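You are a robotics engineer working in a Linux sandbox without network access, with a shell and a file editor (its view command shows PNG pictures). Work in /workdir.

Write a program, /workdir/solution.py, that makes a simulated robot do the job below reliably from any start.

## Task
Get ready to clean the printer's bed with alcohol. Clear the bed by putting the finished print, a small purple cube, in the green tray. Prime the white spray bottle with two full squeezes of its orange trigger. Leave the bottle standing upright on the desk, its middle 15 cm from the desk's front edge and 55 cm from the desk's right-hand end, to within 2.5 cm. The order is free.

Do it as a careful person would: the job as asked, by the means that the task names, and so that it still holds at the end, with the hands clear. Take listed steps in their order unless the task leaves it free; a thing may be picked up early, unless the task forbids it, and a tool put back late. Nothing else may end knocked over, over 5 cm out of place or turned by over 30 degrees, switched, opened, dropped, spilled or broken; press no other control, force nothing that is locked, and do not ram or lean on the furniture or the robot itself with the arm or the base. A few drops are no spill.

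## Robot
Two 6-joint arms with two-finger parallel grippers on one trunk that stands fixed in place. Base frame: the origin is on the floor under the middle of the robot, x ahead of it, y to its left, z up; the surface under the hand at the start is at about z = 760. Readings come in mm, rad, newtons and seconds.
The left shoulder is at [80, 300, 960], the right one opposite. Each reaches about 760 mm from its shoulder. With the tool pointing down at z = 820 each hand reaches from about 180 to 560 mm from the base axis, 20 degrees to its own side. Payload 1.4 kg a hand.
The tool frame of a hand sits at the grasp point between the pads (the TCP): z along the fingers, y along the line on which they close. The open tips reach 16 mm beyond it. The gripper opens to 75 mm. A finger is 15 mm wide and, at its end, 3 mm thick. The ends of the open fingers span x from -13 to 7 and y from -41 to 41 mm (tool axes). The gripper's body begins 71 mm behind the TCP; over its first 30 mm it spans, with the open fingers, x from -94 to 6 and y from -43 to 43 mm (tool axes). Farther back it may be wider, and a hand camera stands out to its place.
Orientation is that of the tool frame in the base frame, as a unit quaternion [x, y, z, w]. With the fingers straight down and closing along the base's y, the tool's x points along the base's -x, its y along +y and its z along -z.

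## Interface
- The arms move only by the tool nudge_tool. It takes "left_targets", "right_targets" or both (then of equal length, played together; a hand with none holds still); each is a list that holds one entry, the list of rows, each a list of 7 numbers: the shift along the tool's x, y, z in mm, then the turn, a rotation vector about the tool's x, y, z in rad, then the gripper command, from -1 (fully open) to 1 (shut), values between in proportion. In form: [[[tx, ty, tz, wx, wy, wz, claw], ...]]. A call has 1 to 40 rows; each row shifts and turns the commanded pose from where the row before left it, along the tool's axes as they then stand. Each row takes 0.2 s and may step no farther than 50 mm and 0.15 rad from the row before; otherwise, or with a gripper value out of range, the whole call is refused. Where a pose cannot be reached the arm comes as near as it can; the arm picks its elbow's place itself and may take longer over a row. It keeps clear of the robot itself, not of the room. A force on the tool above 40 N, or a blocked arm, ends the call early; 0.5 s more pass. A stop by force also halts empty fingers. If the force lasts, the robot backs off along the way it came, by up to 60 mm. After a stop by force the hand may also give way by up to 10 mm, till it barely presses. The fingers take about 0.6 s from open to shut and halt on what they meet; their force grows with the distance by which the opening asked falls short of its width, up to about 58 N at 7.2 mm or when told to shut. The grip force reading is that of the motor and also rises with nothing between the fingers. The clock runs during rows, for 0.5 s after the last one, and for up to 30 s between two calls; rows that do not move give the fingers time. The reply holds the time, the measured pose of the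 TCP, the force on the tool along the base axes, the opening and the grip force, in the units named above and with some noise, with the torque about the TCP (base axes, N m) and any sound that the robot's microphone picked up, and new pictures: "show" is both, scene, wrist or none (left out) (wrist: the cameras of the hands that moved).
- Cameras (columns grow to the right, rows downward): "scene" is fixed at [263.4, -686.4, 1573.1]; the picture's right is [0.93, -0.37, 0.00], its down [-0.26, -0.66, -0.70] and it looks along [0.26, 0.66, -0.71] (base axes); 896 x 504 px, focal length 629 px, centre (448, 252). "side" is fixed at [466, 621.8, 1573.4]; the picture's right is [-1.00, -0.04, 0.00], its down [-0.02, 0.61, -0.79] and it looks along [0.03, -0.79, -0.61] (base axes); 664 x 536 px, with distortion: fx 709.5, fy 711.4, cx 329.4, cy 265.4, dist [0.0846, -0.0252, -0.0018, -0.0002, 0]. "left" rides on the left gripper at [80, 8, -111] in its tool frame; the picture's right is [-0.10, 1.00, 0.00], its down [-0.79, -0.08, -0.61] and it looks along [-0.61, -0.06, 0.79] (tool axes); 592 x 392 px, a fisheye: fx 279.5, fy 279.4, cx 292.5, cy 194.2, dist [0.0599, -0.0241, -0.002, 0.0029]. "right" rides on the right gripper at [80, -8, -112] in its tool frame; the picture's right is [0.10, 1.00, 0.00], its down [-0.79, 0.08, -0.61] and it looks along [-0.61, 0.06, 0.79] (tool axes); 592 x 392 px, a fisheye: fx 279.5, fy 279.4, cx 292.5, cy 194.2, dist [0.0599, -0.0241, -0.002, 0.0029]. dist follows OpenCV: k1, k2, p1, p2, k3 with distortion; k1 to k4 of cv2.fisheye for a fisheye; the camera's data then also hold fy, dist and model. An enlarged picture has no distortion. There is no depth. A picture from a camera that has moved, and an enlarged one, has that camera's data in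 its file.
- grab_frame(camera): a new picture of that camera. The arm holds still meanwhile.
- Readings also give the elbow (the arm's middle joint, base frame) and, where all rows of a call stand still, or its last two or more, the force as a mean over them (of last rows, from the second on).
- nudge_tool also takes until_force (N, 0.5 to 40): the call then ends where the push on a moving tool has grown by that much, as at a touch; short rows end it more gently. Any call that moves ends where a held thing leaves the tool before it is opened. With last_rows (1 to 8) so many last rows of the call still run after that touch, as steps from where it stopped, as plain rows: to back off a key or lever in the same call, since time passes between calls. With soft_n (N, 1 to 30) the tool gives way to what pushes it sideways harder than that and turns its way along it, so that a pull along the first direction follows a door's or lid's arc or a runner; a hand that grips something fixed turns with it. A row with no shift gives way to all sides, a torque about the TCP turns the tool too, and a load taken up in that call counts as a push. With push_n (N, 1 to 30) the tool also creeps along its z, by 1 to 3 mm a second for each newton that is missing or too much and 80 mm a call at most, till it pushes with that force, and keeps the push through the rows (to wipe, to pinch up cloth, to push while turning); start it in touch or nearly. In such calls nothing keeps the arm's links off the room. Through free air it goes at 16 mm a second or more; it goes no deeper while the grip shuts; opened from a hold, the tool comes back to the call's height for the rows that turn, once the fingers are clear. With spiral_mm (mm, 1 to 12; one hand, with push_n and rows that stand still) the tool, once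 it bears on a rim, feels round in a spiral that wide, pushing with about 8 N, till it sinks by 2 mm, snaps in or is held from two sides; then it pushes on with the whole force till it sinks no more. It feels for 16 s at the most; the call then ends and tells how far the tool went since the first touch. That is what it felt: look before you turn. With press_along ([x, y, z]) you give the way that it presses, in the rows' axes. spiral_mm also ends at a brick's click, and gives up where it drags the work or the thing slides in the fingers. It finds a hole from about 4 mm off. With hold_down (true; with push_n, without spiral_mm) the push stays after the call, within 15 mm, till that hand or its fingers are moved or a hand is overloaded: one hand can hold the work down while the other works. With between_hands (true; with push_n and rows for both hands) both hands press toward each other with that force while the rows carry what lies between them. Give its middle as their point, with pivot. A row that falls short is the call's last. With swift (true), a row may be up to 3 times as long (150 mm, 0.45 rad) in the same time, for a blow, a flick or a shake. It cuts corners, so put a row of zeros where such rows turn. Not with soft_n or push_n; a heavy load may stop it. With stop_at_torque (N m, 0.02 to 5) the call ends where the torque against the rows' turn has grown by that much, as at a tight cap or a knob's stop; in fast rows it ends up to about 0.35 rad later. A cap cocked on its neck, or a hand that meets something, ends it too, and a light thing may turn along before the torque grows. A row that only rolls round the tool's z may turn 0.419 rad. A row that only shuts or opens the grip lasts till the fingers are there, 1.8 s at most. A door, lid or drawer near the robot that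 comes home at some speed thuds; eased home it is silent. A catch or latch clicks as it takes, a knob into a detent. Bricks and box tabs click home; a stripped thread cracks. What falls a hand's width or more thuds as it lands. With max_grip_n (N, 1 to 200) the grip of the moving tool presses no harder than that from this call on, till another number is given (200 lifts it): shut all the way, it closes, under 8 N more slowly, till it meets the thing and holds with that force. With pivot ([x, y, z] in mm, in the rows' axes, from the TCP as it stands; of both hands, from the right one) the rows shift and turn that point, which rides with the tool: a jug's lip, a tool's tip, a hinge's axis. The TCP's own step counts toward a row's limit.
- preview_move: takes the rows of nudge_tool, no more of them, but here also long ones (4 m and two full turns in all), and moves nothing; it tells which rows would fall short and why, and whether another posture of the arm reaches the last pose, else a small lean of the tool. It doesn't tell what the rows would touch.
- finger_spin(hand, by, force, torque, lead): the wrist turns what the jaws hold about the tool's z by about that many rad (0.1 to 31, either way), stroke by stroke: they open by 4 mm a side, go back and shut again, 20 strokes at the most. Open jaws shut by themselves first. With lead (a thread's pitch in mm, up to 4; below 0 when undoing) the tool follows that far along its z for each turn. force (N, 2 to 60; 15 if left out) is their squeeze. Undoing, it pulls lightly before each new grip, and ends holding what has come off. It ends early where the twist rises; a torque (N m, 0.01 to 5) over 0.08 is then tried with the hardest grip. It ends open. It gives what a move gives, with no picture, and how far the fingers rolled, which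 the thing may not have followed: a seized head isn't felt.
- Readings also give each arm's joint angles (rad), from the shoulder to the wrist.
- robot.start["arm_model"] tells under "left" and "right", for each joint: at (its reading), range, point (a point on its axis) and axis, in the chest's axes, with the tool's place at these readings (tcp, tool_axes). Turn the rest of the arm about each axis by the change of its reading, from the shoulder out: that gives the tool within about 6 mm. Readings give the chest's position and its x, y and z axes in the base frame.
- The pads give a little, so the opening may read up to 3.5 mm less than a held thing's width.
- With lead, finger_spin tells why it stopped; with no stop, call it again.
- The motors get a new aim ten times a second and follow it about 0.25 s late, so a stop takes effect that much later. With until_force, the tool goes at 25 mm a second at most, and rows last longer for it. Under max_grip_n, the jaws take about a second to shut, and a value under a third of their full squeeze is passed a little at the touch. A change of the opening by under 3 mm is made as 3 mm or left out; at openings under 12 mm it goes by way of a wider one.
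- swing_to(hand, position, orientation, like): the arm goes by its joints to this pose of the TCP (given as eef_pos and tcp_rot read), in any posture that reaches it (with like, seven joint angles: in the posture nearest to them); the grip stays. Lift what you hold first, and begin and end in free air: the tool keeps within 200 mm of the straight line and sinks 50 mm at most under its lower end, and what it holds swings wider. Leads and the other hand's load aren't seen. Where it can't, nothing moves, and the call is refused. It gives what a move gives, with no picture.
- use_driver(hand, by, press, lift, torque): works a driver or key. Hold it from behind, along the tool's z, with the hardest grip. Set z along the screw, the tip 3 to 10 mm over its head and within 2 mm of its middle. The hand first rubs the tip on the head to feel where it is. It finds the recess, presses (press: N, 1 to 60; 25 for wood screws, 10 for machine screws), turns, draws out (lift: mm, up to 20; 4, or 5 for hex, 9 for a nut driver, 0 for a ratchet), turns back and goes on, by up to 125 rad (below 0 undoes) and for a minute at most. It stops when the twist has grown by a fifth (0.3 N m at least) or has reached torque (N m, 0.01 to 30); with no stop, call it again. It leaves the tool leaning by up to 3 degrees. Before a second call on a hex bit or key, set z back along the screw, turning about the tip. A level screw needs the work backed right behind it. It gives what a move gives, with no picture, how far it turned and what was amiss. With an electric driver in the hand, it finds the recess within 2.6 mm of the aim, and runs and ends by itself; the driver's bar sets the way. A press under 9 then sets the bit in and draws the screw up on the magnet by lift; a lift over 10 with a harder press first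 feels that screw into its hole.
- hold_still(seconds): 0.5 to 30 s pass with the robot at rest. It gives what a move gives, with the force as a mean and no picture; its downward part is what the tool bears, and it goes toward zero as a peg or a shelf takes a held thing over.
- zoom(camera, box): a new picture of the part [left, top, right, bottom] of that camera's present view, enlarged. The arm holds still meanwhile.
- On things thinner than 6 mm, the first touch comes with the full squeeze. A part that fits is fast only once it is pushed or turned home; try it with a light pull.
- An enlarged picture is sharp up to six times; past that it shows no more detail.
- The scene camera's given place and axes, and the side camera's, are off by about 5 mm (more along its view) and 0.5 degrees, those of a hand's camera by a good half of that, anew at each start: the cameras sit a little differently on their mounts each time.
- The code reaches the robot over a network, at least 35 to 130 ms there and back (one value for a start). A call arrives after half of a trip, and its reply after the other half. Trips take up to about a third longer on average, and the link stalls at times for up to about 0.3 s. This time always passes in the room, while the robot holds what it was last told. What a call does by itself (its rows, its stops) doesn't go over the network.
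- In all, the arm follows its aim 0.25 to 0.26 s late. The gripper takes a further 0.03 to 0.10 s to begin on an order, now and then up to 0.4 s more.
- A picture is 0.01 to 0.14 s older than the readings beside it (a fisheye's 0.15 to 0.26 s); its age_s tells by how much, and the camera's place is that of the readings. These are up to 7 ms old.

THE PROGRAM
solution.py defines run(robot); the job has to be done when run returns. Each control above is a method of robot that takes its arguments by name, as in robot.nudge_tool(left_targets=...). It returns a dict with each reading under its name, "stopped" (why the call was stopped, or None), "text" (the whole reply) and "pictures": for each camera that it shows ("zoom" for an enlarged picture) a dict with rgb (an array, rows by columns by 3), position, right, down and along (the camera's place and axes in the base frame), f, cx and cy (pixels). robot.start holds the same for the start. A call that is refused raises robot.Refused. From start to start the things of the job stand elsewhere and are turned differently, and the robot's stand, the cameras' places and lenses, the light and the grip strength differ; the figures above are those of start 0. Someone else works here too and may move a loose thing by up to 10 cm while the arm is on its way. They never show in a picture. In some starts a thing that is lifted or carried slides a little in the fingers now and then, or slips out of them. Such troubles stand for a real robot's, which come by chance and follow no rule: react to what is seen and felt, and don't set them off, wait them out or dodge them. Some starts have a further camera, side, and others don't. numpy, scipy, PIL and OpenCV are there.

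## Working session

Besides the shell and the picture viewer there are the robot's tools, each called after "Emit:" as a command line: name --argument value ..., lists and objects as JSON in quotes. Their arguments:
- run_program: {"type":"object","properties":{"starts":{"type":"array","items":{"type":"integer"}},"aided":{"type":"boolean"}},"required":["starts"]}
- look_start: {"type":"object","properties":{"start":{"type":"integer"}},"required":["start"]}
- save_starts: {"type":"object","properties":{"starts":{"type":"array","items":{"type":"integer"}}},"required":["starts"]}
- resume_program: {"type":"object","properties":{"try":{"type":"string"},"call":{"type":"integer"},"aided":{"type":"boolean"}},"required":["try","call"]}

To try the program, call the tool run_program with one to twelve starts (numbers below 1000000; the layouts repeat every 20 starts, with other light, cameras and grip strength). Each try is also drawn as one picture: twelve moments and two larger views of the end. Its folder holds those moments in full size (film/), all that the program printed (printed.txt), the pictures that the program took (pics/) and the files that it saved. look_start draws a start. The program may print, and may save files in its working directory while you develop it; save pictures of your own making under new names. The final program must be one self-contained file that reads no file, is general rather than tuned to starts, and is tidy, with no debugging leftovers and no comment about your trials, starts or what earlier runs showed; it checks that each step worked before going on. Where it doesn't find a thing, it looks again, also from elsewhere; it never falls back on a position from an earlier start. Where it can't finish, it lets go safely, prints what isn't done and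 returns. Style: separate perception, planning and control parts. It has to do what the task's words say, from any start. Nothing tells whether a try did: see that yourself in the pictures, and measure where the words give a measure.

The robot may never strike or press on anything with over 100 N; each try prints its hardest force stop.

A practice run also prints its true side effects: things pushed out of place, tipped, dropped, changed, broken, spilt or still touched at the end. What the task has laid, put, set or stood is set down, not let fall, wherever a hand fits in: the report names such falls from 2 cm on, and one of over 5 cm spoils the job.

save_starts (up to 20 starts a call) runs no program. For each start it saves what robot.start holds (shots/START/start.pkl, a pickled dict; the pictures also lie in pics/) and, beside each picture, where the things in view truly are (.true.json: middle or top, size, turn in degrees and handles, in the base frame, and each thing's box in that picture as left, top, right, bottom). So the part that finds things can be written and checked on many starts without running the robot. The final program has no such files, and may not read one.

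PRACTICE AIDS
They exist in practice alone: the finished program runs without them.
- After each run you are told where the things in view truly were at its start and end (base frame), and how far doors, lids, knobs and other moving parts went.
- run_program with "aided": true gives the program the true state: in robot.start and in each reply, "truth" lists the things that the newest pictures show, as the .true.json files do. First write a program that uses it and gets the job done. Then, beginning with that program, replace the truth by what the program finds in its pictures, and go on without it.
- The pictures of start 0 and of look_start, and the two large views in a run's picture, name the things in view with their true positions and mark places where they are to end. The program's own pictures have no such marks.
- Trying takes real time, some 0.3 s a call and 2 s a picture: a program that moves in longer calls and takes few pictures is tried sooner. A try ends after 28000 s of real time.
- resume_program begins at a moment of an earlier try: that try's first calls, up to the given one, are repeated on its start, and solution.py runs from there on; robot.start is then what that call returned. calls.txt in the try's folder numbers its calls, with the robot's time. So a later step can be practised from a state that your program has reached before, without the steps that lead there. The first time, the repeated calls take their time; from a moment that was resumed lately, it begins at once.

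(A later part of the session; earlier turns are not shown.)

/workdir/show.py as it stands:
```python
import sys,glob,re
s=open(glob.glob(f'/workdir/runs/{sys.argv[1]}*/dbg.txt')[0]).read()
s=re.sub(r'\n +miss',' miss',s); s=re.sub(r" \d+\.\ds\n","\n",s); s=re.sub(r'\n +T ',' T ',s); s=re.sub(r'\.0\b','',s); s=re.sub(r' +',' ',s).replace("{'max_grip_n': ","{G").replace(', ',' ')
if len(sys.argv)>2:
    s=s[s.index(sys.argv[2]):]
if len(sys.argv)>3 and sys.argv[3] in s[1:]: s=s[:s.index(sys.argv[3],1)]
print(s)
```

View /workdir/pics/a.png

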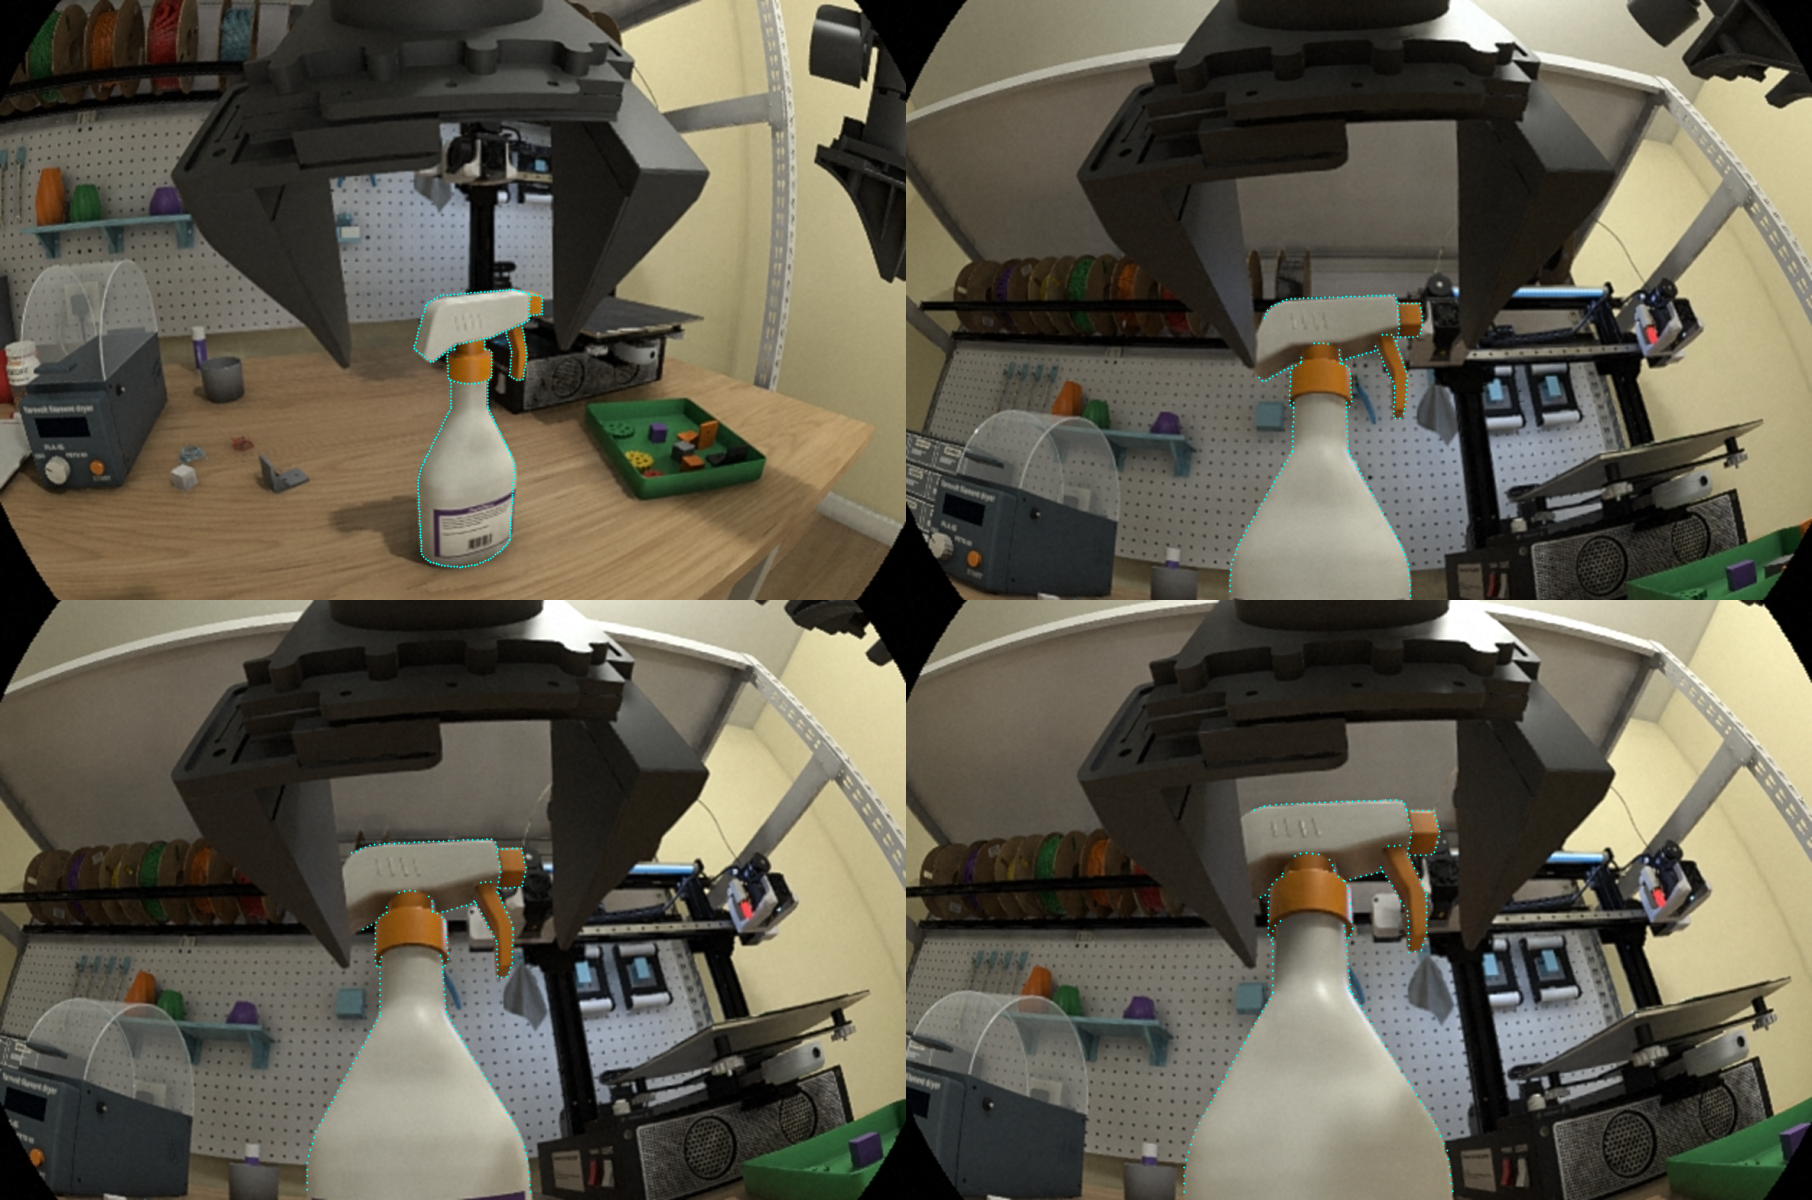

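```bash
cd /workdir && for r in 012_start1 012_start3 012_start4 013_start5 013_start6 013_start7 013_start8 013_start9 013_start10 014_start8 014_start11 014_start13; do echo "#### $r"; python show.py $r "== prime_bottle" "== place_bottle" 2>/dev/null| sed 's/ sag ([^)]*)//' | grep -B3 -A3 "heard" | grep -v "^--" | cut -c1-170 | grep -v "n2 d(0 0 0).*w75\|== squeeze"; done
```

```text
#### 012_start1
 [86] again bottle(528 -13 760) y269 m0.82 err(6 -1 -0) y-1 E(1.2 -2.3 -0.7)7
 87 139 l n3 d(20 -1 -2) -> (523.9 -28.4 905.6) y0 p7 F(-2 2 1) w74.9 g0.1 miss (-0.3 -0 0.1) 
 88 144.8 l n2 d(0 0 0) -> (524.4 -28.5 905.3) y1 p6 F(-2 2 1) w63.2 g2.2 {G200} T bottle [523 -22 872] 90 tilt 0
 89 146.5 l n3 d(0 0 0) -> (526.1 -21.7 904.5) y2 p7 F(-2 3 2) w46.5 g54.4 {G200} heard: click T trig 20 T bottle [529 -25 875] 99 tilt 4
 90 149.1 l n5 d(0 0 0) -> (525.2 -27.5 904) y1 p7 F(-1 2 0) w62.9 g0 {G200} T trig -0 T bottle [526 -25 874] 96 tilt 3
 91 150.2 l n2 d(0 0 0) -> (524.3 -29.6 902.9) y0 p7 F(-1 2 1) w74.9 g0.1 {G200} T bottle [525 -31 873] 95 tilt 0
 [92] again bottle(531 -22 760) y275 m0.77 err(7 -1 -1) y-0 E(1.7 -2.2 -0.8)7
 93 152.1 l n2 d(3 -9 6) -> (526.2 -34.2 904.7) y1 p6 F(-4 6 3) w74.9 g0 T bottle [526 -32 872] 95 tilt 0 miss (-1.7 3 -1.5) 
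 94 153.3 l n2 d(0 0 0) -> (526.6 -35.9 906.4) y1 p6 F(-1 3 2) w63.2 g1.9 {G200} T bottle [526 -29 873] 95 tilt 1
 95 155 l n3 d(0 0 0) -> (526.9 -32.1 905.4) y2 p6 F(-1 2 2) w47.6 g53.8 {G200} heard: click T trig 20 T bottle [529 -34 874] 101 tilt 3
 96 157 l n5 d(0 0 0) -> (526.8 -36 905.9) y1 p6 F(-1 2 0) w63.4 g0.5 {G200} T trig -0 T bottle [527 -33 874] 97 tilt 3
 97 158.1 l n2 d(0 0 0) -> (526.2 -38 906.3) y0 p6 F(-2 1 1) w74.9 g0 {G200} T bottle [527 -38 873] 97 tilt 1
 [98] again bottle(533 -30 760) y276 m0.77 err(7 -1 -1) y-1 E(1.8 -2.4 -0.8)6
#### 012_start3
 [103] again bottle(508 83 760) y271 m0.87 err(-9 -3 -0) y1 E(1.7 0.8 -0.3)-10
 104 167.7 l n4 d(22 -2 1) -> (504.1 67.6 922.5) y-1 p3 F(-4 2 1) w74.6 g0.1 miss (-0.3 -0.2 0.1) 
 105 169 l n2 d(0 0 0) -> (504.3 67.6 921.6) y-1 p3 F(-2 2 2) w63.4 g3.2 {G200} T bottle [517 78 872] 89 tilt 0
 106 171 l n3 d(0 0 0) -> (505.7 69.5 920.1) y-1 p4 F(-2 0 2) w48 g49.7 {G200} heard: click T trig 20 T bottle [520 71 873] 95 tilt 2
 107 173.3 l n5 d(0 0 0) -> (505.5 66.9 920.1) y-1 p4 F(-1 1 0) w63.5 g0.8 {G200} T trig -0 T bottle [519 75 873] 93 tilt 1
 [109] again bottle(511 77 760) y274 m0.75 err(-8 -6 0) y2 E(1.7 1.1 -0.3)-10
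 110 176.6 l n2 d(2 -7 6) -> (505.8 64.9 920.3) y0 p3 F(-3 4 -1) w75 g0 miss (-1.8 3.3 -2.7) 
 111 177.7 l n2 d(1 -4 0) -> (508.4 62 921.8) y0 p3 F(-2 3 -2) w75 g0.1 T bottle [520 73 873] 90 tilt 1 miss (0.8 0.4 -1.2) 
 112 178.7 l n2 d(0 0 0) -> (507.5 60.7 921.3) y-0 p3 F(-3 2 1) w63.2 g1.1 {G200} T bottle [518 73 872] 89 tilt 0
 113 180.4 l n3 d(0 0 0) -> (507.9 61.9 921) y-0 p3 F(-0 3 2) w52 g50 {G200} heard: click T trig 20 T bottle [518 68 873] 89 tilt 1
 114 182.2 l n5 d(0 0 0) -> (507.5 59.7 921.3) y-1 p3 F(-0 1 0) w63 g0.1 {G200} T trig -0 T bottle [517 71 873] 87 tilt 0
 [116] again bottle(507 74 760) y267 m0.78 err(-10 -6 -1) y2 E(1.6 0.8 -0.3)-10
#### 012_start4
 [76] again bottle(555 31 760) y267 m0.81 err(-12 -5 -0) y-1 E(6.3 1.5 -0.7)-17
 77 122.6 l n4 d(23 -1 -4) -> (550.1 16.7 931.4) y-2 p2 F(-7 5 2) w74.5 g0 miss (-0 0.5 1.3) 
 78 123.8 l n2 d(0 0 0) -> (551 16.4 931.4) y-2 p2 F(-3 1 1) w63.2 g4.5 {G200} 
 79 125.2 l n3 d(0 0 0) -> (551.4 18.6 930.3) y-2 p2 F(-2 1 2) w52.4 g59.5 {G200} heard: click T trig 20 T bottle [567 25 872] 88 tilt 0
 80 126.8 l n5 d(0 0 0) -> (552 15.7 930.6) y-3 p2 F(-0 0 1) w63.2 g0.1 {G200} T trig -0 T bottle [566 26 872] 87 tilt 0
 [82] again bottle(555 30 760) y263 m0.74 err(-11 -5 0) y-2 E(5.9 1.2 -0.7)-18
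 83 130 l n2 d(0 0 0) -> (551.5 15.4 930.1) y-3 p2 F(-3 1 1) w62.9 g0.2 {G200} 
 84 131.4 l n3 d(0 0 0) -> (552.1 17.5 929.1) y-3 p2 F(-2 1 0) w51.7 g60 {G200} heard: click T trig 20 T bottle [566 24 872] 85 tilt 0
 85 133 l n5 d(0 0 0) -> (552 15.2 929.5) y-3 p2 F(0 1 1) w62.9 g0.2 {G200} T trig -0 T bottle [565 26 872] 85 tilt 0
 86 134.1 l n2 d(0 0 0) -> (551.9 15 929.5) y-3 p2 F(-1 0 1) w74.8 g0.1 {G200} T bottle [565 25 872] 84 tilt 0
 [87] again bottle(555 29 760) y262 m0.73 err(-11 -5 -0) y-2 E(5.8 1 -0.7)-18
#### 013_start5
 41 73.5 l n4 d(22 1 -2) -> (459.2 152.6 917.3) y0 p4 F(-3 1 2) w75 g0.1 miss (-0.8 0.9 0.2) 
 42 75.3 l n2 d(0 0 0) -> (460.1 152 916.1) y-0 p5 F(-2 -0 0) w63.2 g0.9 {G200} 
 43 76.9 l n3 d(0 0 0) -> (460.5 157.6 914.7) y1 p5 F(-2 2 -1) w45.6 g52.3 {G200} heard: click T trig 20 T bottle [472 155 875] 99 tilt 5
 44 78.8 l n5 d(0 0 0) -> (460.4 153 914.1) y0 p5 F(-1 1 2) w62.7 g0.1 {G200} T trig -0 T bottle [469 156 875] 96 tilt 5
 45 79.8 l n2 d(0 0 0) -> (460.5 151.7 913.1) y-0 p5 F(-1 0 -0) w74.7 g0.9 {G200} T bottle [469 151 874] 96 tilt 2
 [46] again bottle(467 159 760) y275 m0.56 err(-1 -2 -2) y-1 E(4.6 0 0.4)-7
 47 81.7 l n2 d(4 -9 10) -> (461.3 143.8 917.6) y0 p4 F(-1 2 -2) w74.7 g0 T bottle [470 147 872] 96 tilt 0 miss (-3 0.3 -2.5) 
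 48 82.9 l n2 d(0 0 0) -> (462.1 141.6 919.5) y0 p4 F(-1 1 2) w62.8 g0.5 {G200} T bottle [470 149 873] 96 tilt 1
 49 84.5 l n3 d(0 0 0) -> (462 144.1 918.5) y1 p4 F(-1 2 2) w50.5 g54.1 {G200} heard: click T trig 20 T bottle [471 146 873] 98 tilt 2
 50 86.7 l n5 d(0 0 0) -> (462.4 142.7 920) y0 p4 F(-0 1 1) w64 g0.4 {G200} T trig -0 T bottle [471 149 874] 96 tilt 2
 52 89.3 l n4 d(0 0 0) -> (462.1 142.2 920.1) y0 p4 F(-1 1 0) w75 g0.6 {G200} 
#### 013_start6
 42 72.8 l n4 d(22 -0 -3) -> (497.7 225 925.3) y-1 p2 F(-4 0 3) w75 g0.1 miss (-0.3 0.7 -0.5) 
 43 74 l n2 d(0 0 0) -> (498.3 224.5 925) y-1 p2 F(-2 -1 1) w63.2 g1.3 {G200} 
 44 75.7 l n3 d(0 0 0) -> (498.6 230.9 923.7) y-0 p2 F(-2 -0 2) w46.6 g50.7 {G200} heard: click T trig 20 T bottle [516 230 874] 98 tilt 3
 45 78 l n5 d(0 0 0) -> (498.6 225.3 922.6) y-1 p2 F(-2 1 1) w62.8 g0 {G200} T trig -0 T bottle [513 230 874] 95 tilt 3
 46 79 l n2 d(0 0 0) -> (498.4 224.5 922.1) y-1 p2 F(-1 0 1) w74.8 g0.4 {G200} T bottle [513 225 873] 94 tilt 1
 [47] again bottle(503 232 760) y274 m0.71 err(-9 -3 -1) y-0 E(2.9 2.1 -0.5)-14
 48 80.8 l n2 d(2 -9 14) -> (498.1 218.9 925.8) y-1 p3 F(-2 2 -5) w74.8 g0 T bottle [513 223 872] 94 tilt 0 miss (-2.2 2 -1.2) 
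 49 82 l n2 d(0 0 0) -> (498.3 216.1 928.1) y-1 p2 F(-2 0 -1) w62.8 g0.4 {G200} T bottle [513 224 873] 94 tilt 1
 50 83.5 l n3 d(0 0 0) -> (498.7 218.1 927.7) y-0 p2 F(-1 2 -0) w50.4 g53.7 {G200} heard: click T trig 20 T bottle [514 220 873] 95 tilt 1
 51 85.2 l n5 d(0 0 0) -> (498.7 217.1 928.4) y-0 p2 F(0 0 -2) w63 g0 {G200} T trig -0 T bottle [513 223 874] 94 tilt 3
 53 87.7 l n4 d(0 0 0) -> (498.7 216.6 928.4) y-1 p2 F(-1 -0 -1) w75 g0.7 {G200} 
#### 013_start7
 69 118.5 l n4 d(21 -3 2) -> (477.8 78.2 915) y-3 p4 F(-4 3 2) w75.1 g0.1 miss (-1.5 -0.5 -0.4) 
 70 119.7 l n2 d(0 0 0) -> (478.7 78.5 915.3) y-3 p4 F(-2 1 2) w63.3 g1.6 {G200} T bottle [486 86 872] 90 tilt 0
 71 121.5 l n3 d(0 0 0) -> (479.8 84.6 914.5) y-2 p4 F(-1 2 2) w46.2 g56.4 {G200} heard: click T trig 20 T bottle [490 83 874] 98 tilt 3
 72 124 l n5 d(0 0 0) -> (479.8 78.5 912.9) y-3 p5 F(0 -0 1) w62.9 g0.2 {G200} T trig -0 T bottle [487 82 874] 94 tilt 3
 [74] again bottle(484 85 760) y272 m0.69 err(-4 -3 -1) y-1 E(-2.8 0.2 -0.8)-3
 75 126.9 l n2 d(0 -9 3) -> (479.1 72.5 914.3) y-2 p5 F(-1 3 1) w74.7 g0 T bottle [487 77 872] 94 tilt 0 miss (-1.3 2.7 -1.2) 
 76 128.1 l n2 d(0 0 0) -> (478.7 70.2 915.5) y-3 p4 F(-2 2 1) w62.9 g0.3 {G200} T bottle [487 78 873] 94 tilt 0
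 77 129.8 l n3 d(0 0 0) -> (479.4 70.8 915.4) y-2 p4 F(-1 2 3) w49.6 g59.8 {G200} heard: click T trig 20 T bottle [488 72 873] 96 tilt 1
 78 132.1 l n5 d(0 0 0) -> (479.5 69.6 915.6) y-2 p4 F(-1 2 1) w63.6 g0.4 {G200} T trig -0 T bottle [488 75 873] 95 tilt 1
 79 133.3 l n2 d(0 0 0) -> (479.4 69.3 915.2) y-3 p4 F(-1 1 1) w74.7 g0 {G200} T bottle [487 74 872] 93 tilt 0
 80 134.7 l n4 d(0 0 0) -> (479.4 69.3 915.2) y-3 p4 F(-1 1 1) w74.7 g0.3 {G200} 
#### 013_start8
 189 243.5 l n4 d(22 2 0) -> (606.3 48.8 919.7) y1 p3 F(-5 2 3) w75 g0.1 miss (-0.2 1 0.4) 
 190 244.7 l n2 d(0 0 0) -> (606.9 48.2 920.1) y1 p4 F(-4 1 1) w63.1 g1.6 {G200} 
 191 246.3 l n3 d(0 0 0) -> (607.2 49.9 919.7) y1 p4 F(-4 3 2) w51.7 g50.6 {G200} heard: click T trig 20 T bottle [617 53 873] 90 tilt 1
 192 248.5 l n5 d(0 0 0) -> (607.7 48.8 919.9) y1 p4 F(-1 -0 0) w64.3 g0.1 {G200} T trig -0 T bottle [616 53 874] 89 tilt 2
 [194] again bottle(610 56 760) y270 m0.68 err(-5 -2 -0) y1 E(5.9 0.9 0.4)-6
 195 251.7 l n2 d(-2 -7 2) -> (606 43 919.2) y1 p3 F(-7 5 4) w75 g0 miss (0.2 2.1 0.1) 
 196 252.9 l n2 d(0 0 0) -> (605.5 40 920.3) y1 p3 F(-2 1 1) w63.1 g0.7 {G200} T bottle [615 49 873] 88 tilt 0
 197 254.3 l n3 d(0 0 0) -> (605.9 43.2 919.1) y1 p3 F(-2 2 2) w51.7 g50.6 {G200} heard: click T trig 20 T bottle [615 47 873] 88 tilt 1
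 198 256 l n5 d(0 0 0) -> (606.2 41.8 919.4) y1 p3 F(-2 1 1) w62.9 g0.3 {G200} T trig -0 T bottle [614 49 873] 88 tilt 1
 199 257.2 l n2 d(0 0 0) -> (605.8 41.8 919.5) y2 p3 F(-3 2 1) w74.9 g0.1 {G200} T bottle [614 46 872] 88 tilt 0
 200 258.6 l n4 d(0 0 0) -> (605.8 41.6 919.5) y1 p3 F(-2 1 2) w74.9 g0.1 {G200} 
#### 013_start9
 41 73.7 l n4 d(22 -1 0) -> (615 125.5 922.5) y-2 p3 F(-5 1 2) w75 g0.2 miss (0.2 -0.5 0.7) 
 42 74.8 l n2 d(0 0 0) -> (615.2 125.6 922.4) y-2 p3 F(-3 2 1) w63.3 g2 {G200} T bottle [626 136 872] 90 tilt 0
 43 76.4 l n3 d(0 0 0) -> (616 131 920.5) y-1 p3 F(-3 2 1) w46.5 g54.2 {G200} heard: click T trig 20 T bottle [631 133 874] 100 tilt 3
 44 78.4 l n5 d(0 0 0) -> (615.8 127.2 920.2) y-2 p3 F(-4 0 2) w63.3 g0.1 {G200} T trig -0 T bottle [628 135 874] 96 tilt 3
 47 81.8 l n4 d(0 0 0) -> (615.8 125.7 919.8) y-2 p3 F(-3 0 1) w75 g0.1 {G200} 
 58 98.4 l n4 d(21 2 -1) -> (613.9 116 920.9) y4 p3 F(-8 3 2) w75 g0.1 miss (-1.6 -0.4 -0.3) 
 59 99.5 l n2 d(0 0 0) -> (614.8 116.3 920.3) y4 p3 F(-4 1 1) w63.3 g0.3 {G200} 
 60 101.1 l n3 d(0 0 0) -> (614.5 119.8 918.1) y5 p4 F(-3 1 2) w45.1 g52.6 {G200} heard: click T trig 20 T bottle [632 125 873] 102 tilt 2
 61 102.9 l n5 d(0 0 0) -> (615.3 116.5 917.9) y4 p4 F(-2 1 2) w62.7 g0.3 {G200} T trig -0 T bottle [630 126 873] 100 tilt 2
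 62 104 l n2 d(0 0 0) -> (615.3 116.4 917.7) y4 p4 F(-0 1 2) w74.8 g0 {G200} T bottle [631 122 872] 100 tilt 0
 63 105.4 l n4 d(0 0 0) -> (615.3 116.4 917.6) y4 p4 F(-2 2 2) w74.8 g0.1 {G200} 
#### 013_start10
 41 75.6 l n4 d(23 -0 -1) -> (435.7 95.5 905.5) y-0 p6 F(-3 1 2) w74.9 g0 miss (-0.8 -0.1 0.5) 
 42 76.9 l n2 d(0 0 0) -> (435.7 95.7 904.7) y-0 p6 F(-2 2 3) w63.1 g0.6 {G200} T bottle [435 101 872] 90 tilt 0
 43 78.7 l n3 d(0 0 0) -> (435.8 99 901.5) y0 p7 F(-2 2 1) w44.8 g53.2 {G200} heard: click T trig 20 T bottle [439 97 873] 97 tilt 1
 44 80.6 l n5 d(0 0 0) -> (435.9 95.9 901) y-1 p7 F(-2 2 1) w63.1 g0.1 {G200} T trig -0 T bottle [437 99 873] 95 tilt 2
 45 81.8 l n2 d(0 0 0) -> (435.8 95.6 901.1) y-1 p7 F(-1 1 1) w74.9 g0 {G200} T bottle [437 95 872] 95 tilt 0
 [46] again bottle(442 104 760) y276 m0.74 err(5 -1 -0) y1 E(1.1 -2 1.4)8
 47 83.9 l n2 d(3 -9 6) -> (439 91.1 904.9) y0 p6 F(-1 3 0) w74.9 g0.1 T bottle [438 95 872] 94 tilt 0 miss (0 2.8 0) 
 48 85.2 l n2 d(0 0 0) -> (439.7 89.2 905.8) y-0 p6 F(-2 2 1) w63.5 g2.9 {G200} T bottle [438 97 873] 94 tilt 1
 49 86.8 l n3 d(0 0 0) -> (439.5 95.1 904) y1 p6 F(-1 2 0) w46.7 g55.1 {G200} heard: click T trig 20 T bottle [441 93 874] 103 tilt 3
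 50 88.7 l n5 d(0 0 0) -> (439.3 90 904.2) y-0 p6 F(-2 1 2) w63.1 g0.2 {G200} T trig -0 T bottle [438 94 874] 99 tilt 3
 51 89.7 l n2 d(0 0 0) -> (439.3 88.7 904.3) y-0 p6 F(-1 2 -1) w74.9 g0.1 {G200} T bottle [440 89 873] 98 tilt 1
 52 91.2 l n4 d(0 0 0) -> (439.3 88.6 904.4) y-0 p6 F(-1 2 -1) w74.9 g0 {G200} T bottle [439 89 873] 98 tilt 1
#### 014_start8
 47 80.4 l n4 d(22 1 -0) -> (606.8 46.6 920.6) y2 p3 F(-5 3 2) w75 g0 miss (0.2 -0.3 1.2) 
 48 81.6 l n2 d(0 0 0) -> (607.3 47.6 920.5) y2 p3 F(-5 2 2) w63.1 g0.4 {G200} 
 49 83.3 l n3 d(0 0 0) -> (607.9 49.3 919.8) y2 p4 F(-3 2 1) w51.9 g50.6 {G200} heard: click T trig 20 T bottle [617 53 873] 90 tilt 1
 50 84.9 l n5 d(0 0 0) -> (607.6 46 919.7) y1 p3 F(-3 1 1) w63.3 g0 {G200} T trig -0 T bottle [616 53 873] 89 tilt 1
 [52] again bottle(610 57 760) y268 m0.70 err(-5 -3 -0) y-1 E(5.9 0.6 -0.5)(-0 -1 -7)
 53 88.2 l n2 d(0 0 0) -> (607.6 44.5 920) y1 p4 F(-3 1 1) w63.1 g0.1 {G200} T bottle [615 52 873] 88 tilt 0
 54 89.7 l n3 d(0 0 0) -> (608.6 46.9 919.8) y1 p4 F(-1 0 0) w51.5 g50.5 {G200} heard: click T trig 20 T bottle [616 48 874] 88 tilt 2
 55 91.3 l n5 d(0 0 0) -> (608.7 46.4 920.3) y1 p4 F(-2 1 1) w61.6 g5.5 {G200} T trig -0 T bottle [616 50 875] 88 tilt 4
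 56 92.5 l n2 d(0 0 0) -> (608.8 45.2 919.7) y1 p4 F(-1 0 2) w74.8 g0.5 {G200} T bottle [615 45 874] 88 tilt 2
 57 94 l n4 d(0 0 0) -> (608.8 45.1 919.6) y1 p4 F(-0 1 1) w74.8 g0.5 {G200} T bottle [615 45 873] 88 tilt 2
#### 014_start11
 81 199.4 l n4 d(20 1 -3) -> (497.3 141.7 920.1) y2 p3 F(-4 1 2) w75 g0.1 miss (-0.3 -0.1 0.3) 
 82 200.7 l n2 d(0 0 0) -> (496.9 142 919.2) y2 p3 F(-2 0 1) w63.1 g0.2 {G200} T bottle [508 151 872] 90 tilt 0
 83 202.3 l n3 d(0 0 0) -> (498 144.2 918.6) y2 p3 F(-2 1 1) w51.5 g53.2 {G200} heard: click T trig 20 T bottle [509 148 873] 90 tilt 1
 84 204 l n5 d(0 0 0) -> (498.6 142.2 919) y2 p3 F(-2 1 1) w61.4 g6.7 {G200} T trig 1.2 T bottle [509 149 874] 89 tilt 2
 [86] again bottle(501 153 760) y268 m0.62 err(-6 -1 0) y-1 E(2.9 0.8 -0.9)(0 3 -7)
 87 207.3 l n2 d(-2 -8 6) -> (495.2 136.2 918.9) y2 p3 F(-1 2 2) w75 g0 miss (-1 0.8 -0.6) 
 88 208.5 l n2 d(0 0 0) -> (495.4 135.2 920) y2 p3 F(-1 1 1) w63.1 g0.2 {G200} T bottle [507 146 873] 89 tilt 0
 89 210 l n3 d(0 0 0) -> (495.4 137.1 919.4) y2 p3 F(-0 1 2) w51.5 g53.5 {G200} heard: click T trig 20 T bottle [507 142 873] 89 tilt 2
 90 211.6 l n5 d(0 0 0) -> (495.2 134.1 919.6) y2 p3 F(-1 -0 0) w62.9 g0.3 {G200} T trig -0 T bottle [506 143 873] 88 tilt 1
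 91 212.9 l n2 d(0 0 0) -> (495.4 134.1 919.6) y2 p3 F(-0 0 -0) w74.8 g0.1 {G200} T bottle [506 140 872] 88 tilt 0
 92 214.3 l n4 d(0 0 0) -> (495.4 134.1 919.7) y2 p3 F(-1 1 0) w74.8 g0 {G200} 
#### 014_start13
 51 82.3 l n4 d(21 1 -3) -> (623.4 125 930) y1 p1 F(-4 2 2) w75 g0 miss (-0.2 0.7 -1) 
 52 83.5 l n2 d(0 0 0) -> (624.2 124.7 930.2) y1 p1 F(-4 1 2) w63.1 g0.4 {G200} T bottle [636 130 872] 90 tilt 0
 53 85.1 l n3 d(0 0 0) -> (624.8 127.2 929.7) y1 p2 F(-3 0 0) w51.7 g53.5 {G200} heard: click T trig 20 T bottle [637 128 873] 90 tilt 1
 54 86.7 l n5 d(0 0 0) -> (625.2 125.5 929.9) y1 p2 F(-2 1 2) w61.8 g9.2 {G200} T trig 1.3 T bottle [637 131 873] 89 tilt 1
 55 87.9 l n2 d(0 0 0) -> (625.1 125.4 928.4) y1 p2 F(-3 1 1) w74.7 g0 {G200} T trig -0 T bottle [636 130 873] 89 tilt 0 T bottle [636 129 872] 89 tilt 0
 [56] again bottle(629 134 760) y268 m0.67 err(-7 -5 0) y-1 E(6.2 2.4 0.1)(1 -4 -18)
 57 90.1 l n2 d(0 0 0) -> (625.1 124.1 929.3) y1 p2 F(-2 1 0) w62.9 g1 {G200} T bottle [636 130 873] 89 tilt 0
 58 91.7 l n3 d(0 0 0) -> (625.4 126.5 928.2) y1 p2 F(-2 1 1) w51.5 g53.7 {G200} heard: click T trig 20 T bottle [636 128 873] 89 tilt 1
 59 93.3 l n5 d(0 0 0) -> (625.2 124.5 928.5) y1 p2 F(-2 1 0) w63.1 g0.1 {G200} T trig -0 T bottle [636 129 874] 89 tilt 2
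 61 95.8 l n4 d(0 0 0) -> (625.3 124.3 928.1) y1 p2 F(-2 1 1) w75 g0 {G200} 
```

```bash
cd /workdir && python show.py 014_start11 | sed 's/ sag ([^)]*)//' | cut -c1-230 | head -42; echo; python show.py 014_start13 "== put_cube" "== prime_bottle" | sed 's/ sag ([^)]*)//' | cut -c1-230
```

```text
 [0] find_mount (0.8 -0.3 -0)
 [0] find_mount (-0.8 0.6 -4.3)
== raise_hands
 1 3.8 l n15 d(-155 -28 121) -> (328.2 271 1061.5) y-0 p50 F(2 1 2) w75 g0 miss (-1.8 1 1.5) 
 2 7.5 r n15 d(-93 111 121) -> (341 -189.9 1020.6) y0 p72 F(3 1 2) w75 g0 miss (0.6 0 1.3) 
== get_bearings
== overview
 3 8.9 r n2 d(0 0 0) -> (340.9 -190.3 1020.6) y-0 p72 F(3 1 1) w13.6 g0 {G200} 
 [4] find_tray tray(422 -135 760) y3 m0.98 err(5 -4 -0) y-2 E(1.4 -1.3 -0.8)(0 1 4)
 [4] find_desk desk(377 -511 760) y3 m0.00 err(47 -1 0) y3 E(1.4 -1.3 -0.8)(0 1 4)
 [4] fit tray(423 -139 760) y-1 m1.00 err(6 -8 -0) y-6 | desk(354 -522 760) y0 m0.24 err(24 -12 -0) y0 E(1.5 -0.7 -4.7)(2 1 5)
 [4] find_bottle bottle(545 142 760) y265 m0.91 err(37 -20 0) y-5 E(2.1 -0.9 -4.5)(1 1 -1)
 [4] find_desk desk(352 -501 760) y-1 m0.00 err(22 9 0) y-1 E(2.1 -0.9 -4.5)(1 1 -1)
 [4] fit tray(419 -137 760) y-1 m1.00 err(2 -6 -0) y-6 | desk(354 -516 760) y-0 m0.29 err(24 -6 -0) y-0 | bottle(545 147 760) y266 m0.83 err(37 -14 0) y-4 E(1.8 -0.3 -4)(1 1 4)
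 GOAL miss seen (38.6 109.3) true (28 117)
 [4] plan_path (330 -250 1029) c237 m48
 5 16.1 r n5 d(-13 -60 8) -> (330.2 -248.7 1028.9) y0 p72 F(3 1 2) w13.6 g0.1 miss (-0.2 1.2 -0.4) 
 [6] find_tray tray(423 -138 760) y3 m1.00 err(6 -7 -0) y-2 E(1.1 -2.1 -0.5)(1 1 1)
 [6] find_desk desk(360 -510 760) y2 m0.00 err(30 -0 0) y2 E(1.1 -2.1 -0.5)(1 1 1)
 [6] fit tray(417 -133 760) y3 m0.98 err(0 -2 -0) y-2 | desk(336 -510 760) y0 m0.53 err(6 -0 -0) y0 E(1.6 -0.9 -0.1)(0 1 4)
 [6] find_bottle bottle(520 155 760) y269 m0.91 err(12 -6 0) y-1 E(1.8 -1.1 -0)(0 1 -1)
 [6] find_desk desk(363 -504 760) y3 m0.00 err(33 6 0) y3 E(1.8 -1.1 -0)(0 1 -1)
 [6] fit tray(423 -137 760) y2 m0.98 err(6 -6 -0) y-3 | desk(356 -514 760) y0 m0.23 err(26 -4 0) y0 | bottle(536 152 760) y267 m0.92 err(28 -10 0) y-3 E(1.6 -1.5 -1.8)(1 1 1)
 GOAL miss seen (35.2 109.7) true (28 117)
 [6] plan_path (360 -150 989) c205 m48
 7 23.6 r n7 d(36 101 -42) -> (360.5 -150.5 986.5) y0 p72 F(-4 -3 -2) w13.6 g0.1 miss (0.1 -0.6 -2.8) 
 [8] find_tray tray(422 -134 760) y3 m1.00 err(5 -3 -0) y-2 E(1.4 -1.3 -0.6)(0 0 4)
 [8] find_desk desk(570 -518 760) y-2 m0.00 err(240 -8 0) y-2 E(1.4 -1.3 -0.6)(0 0 4)
 [8] fit tray(421 -133 760) y6 m1.00 err(4 -2 -0) y1 | desk(581 -513 760) y-0 m0.28 err(251 -3 0) y-0 E(1.2 -1.4 2)(-1 -0 4)
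 [8] find_bottle bottle(504 162 760) y271 m0.85 err(-4 1 0) y1 E(2.1 -0.8 2.2)(-1 0 -1)
 [8] find_desk desk(572 -833 760) y-0 m0.00 err(242 -323 0) y0 E(2.1 -0.8 2.2)(-1 0 -1)
 [8] fit tray(417 -132 760) y5 m1.00 err(-0 -1 -0) y-0 | desk(577 -876 760) y0 m0.19 err(247 -366 0) y0 | bottle(514 162 760) y271 m0.78 err(6 1 0) y1 E(1.6 -0.6 0.9)(-1 1 4)
 GOAL miss seen (-207.5 484.4) true (28 117)
!! SETBACK overview the desk's corner and the tray were not found
!! SETBACK get_bearings the desk's corner and the tray were not found
== get_bearings
== overview
 [8] plan_path (340 -190 1019) c203 m52
 9 30.4 r n4 d(-27 -43 34) -> (340.2 -189.8 1020.4) y-0 p72 F(2 2 1) w13.6 g0.1 miss (-0.2 0.1 1.1) 
 10 31.5 r n2 d(0 0 0) -> (340.2 -189.9 1020.4) y-0 p72 F(2 2 1) w13.6 g0 {G200} 
 [11] find_tray tray(422 -137 760) y3 m0.98 err(5 -6 -0) y-2 E(1.3 -1.2 -0.8)(0 1 5)
 [11] find_desk desk(328 -517 760) y-1 m0.00 err(-2 -7 0) y-1 E(1.3 -1.2 -0.8)(0 1 5)

== put_cube
 [26] plan_cube_drop (-60 21 14) y45 p54
 [26] plan_path (415 -340 891) (415 -340 831) c18 m20
 27 48.8 r n22 d(-194 -242 -102) -> (414.7 -337.9 834.2) y44 p54 F(-6 2 1) w19.4 g21.1 T cube [413 -341 824] -136 tilt 11 miss (1.9 0.8 1.8) 
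 [28] again tray(491 -301 760) y43 m0.84 err(7 3 -0) y1 E(-1.4 -1.6 1)(5 -2 3)
 29 50.9 r n3 d(-2 6 -23) -> (418.6 -333.4 814) y44 p54 F(-3 -1 3) w19.4 g21.2 T cube [417 -336 804] -136 tilt 11 miss (0.1 0.4 -0.3) 
 [30] again tray(491 -300 760) y43 m0.84 err(7 4 -0) y1 E(-1.4 -1.5 1)(5 -1 3)
== set_cube_down
 31 53 r n3 d(4 4 -21) -> (422.6 -330.3 792.8) y44 p54 F(-0 -2 1) w19.4 g21.4 T cube [421 -333 783] -136 tilt 11 miss (-0 -1.3 0.2) 
 32 54.2 r n3 d(3 4 -12) -> (425.9 -328.7 785.3) y43 p54 F(-5 -0 6) w19.4 g20.9 T cube [425 -331 776] -137 tilt 11 T tray [486 -303 775] -138 tilt 0 miss (0.8 -2.1 4.8) 
 33 55 r n1 d(0 0 0) -> (426 -328.6 785.4) y43 p54 F(-3 -1 7) w19.4 g20.5 
 34 56.2 r n2 d(0 0 0) -> (425.6 -326.6 783) y44 p54 F(-1 -1 4) w32.5 g0.1 {G200} T cube [425 -332 774] -137 tilt 0 T tray [487 -303 775] -138 tilt 0
 35 57.6 r n4 d(-3 -13 59) -> (414.4 -339.4 827.9) y43 p55 F(-3 4 -2) w32.5 g0 T cube [423 -332 774] -136 tilt 0 miss (-1 -3.1 -0.7) 
== clear_bed
 36 58.8 r n2 d(0 0 0) -> (415 -339.2 828.8) y43 p55 F(1 -1 -2) w75 g0.1 {G200} 
== inspect_tray
 [36] plan_path (404 -321 921) (388 -300 1010) c16 m30
 37 62.4 r n12 d(32 54 164) -> (385.6 -299.4 1006.8) y-1 p82 F(-1 -1 0) w75 g0 miss (0.9 0.3 -0.7) 
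 [38] find_tray tray(490 -300 760) y42 m0.99 err(3 3 -0) y0 E(-0.5 -1.5 1.2)(4 -1 3)
 [39] zoom tray(490 -301 760) y42 m0.99 err(3 2 0) y0 E(-0.7 -1.6 1.2)(4 -1 1)
 [39] shows_cube_in True
 [39] plan_path (343 -190 1019) c184 m30
 40 66.1 r n7 d(-50 107 9) -> (339.7 -192.4 1017.4) y-1 p73 F(3 1 2) w75 g0 miss (0.5 -1.5 -0.1) 
```

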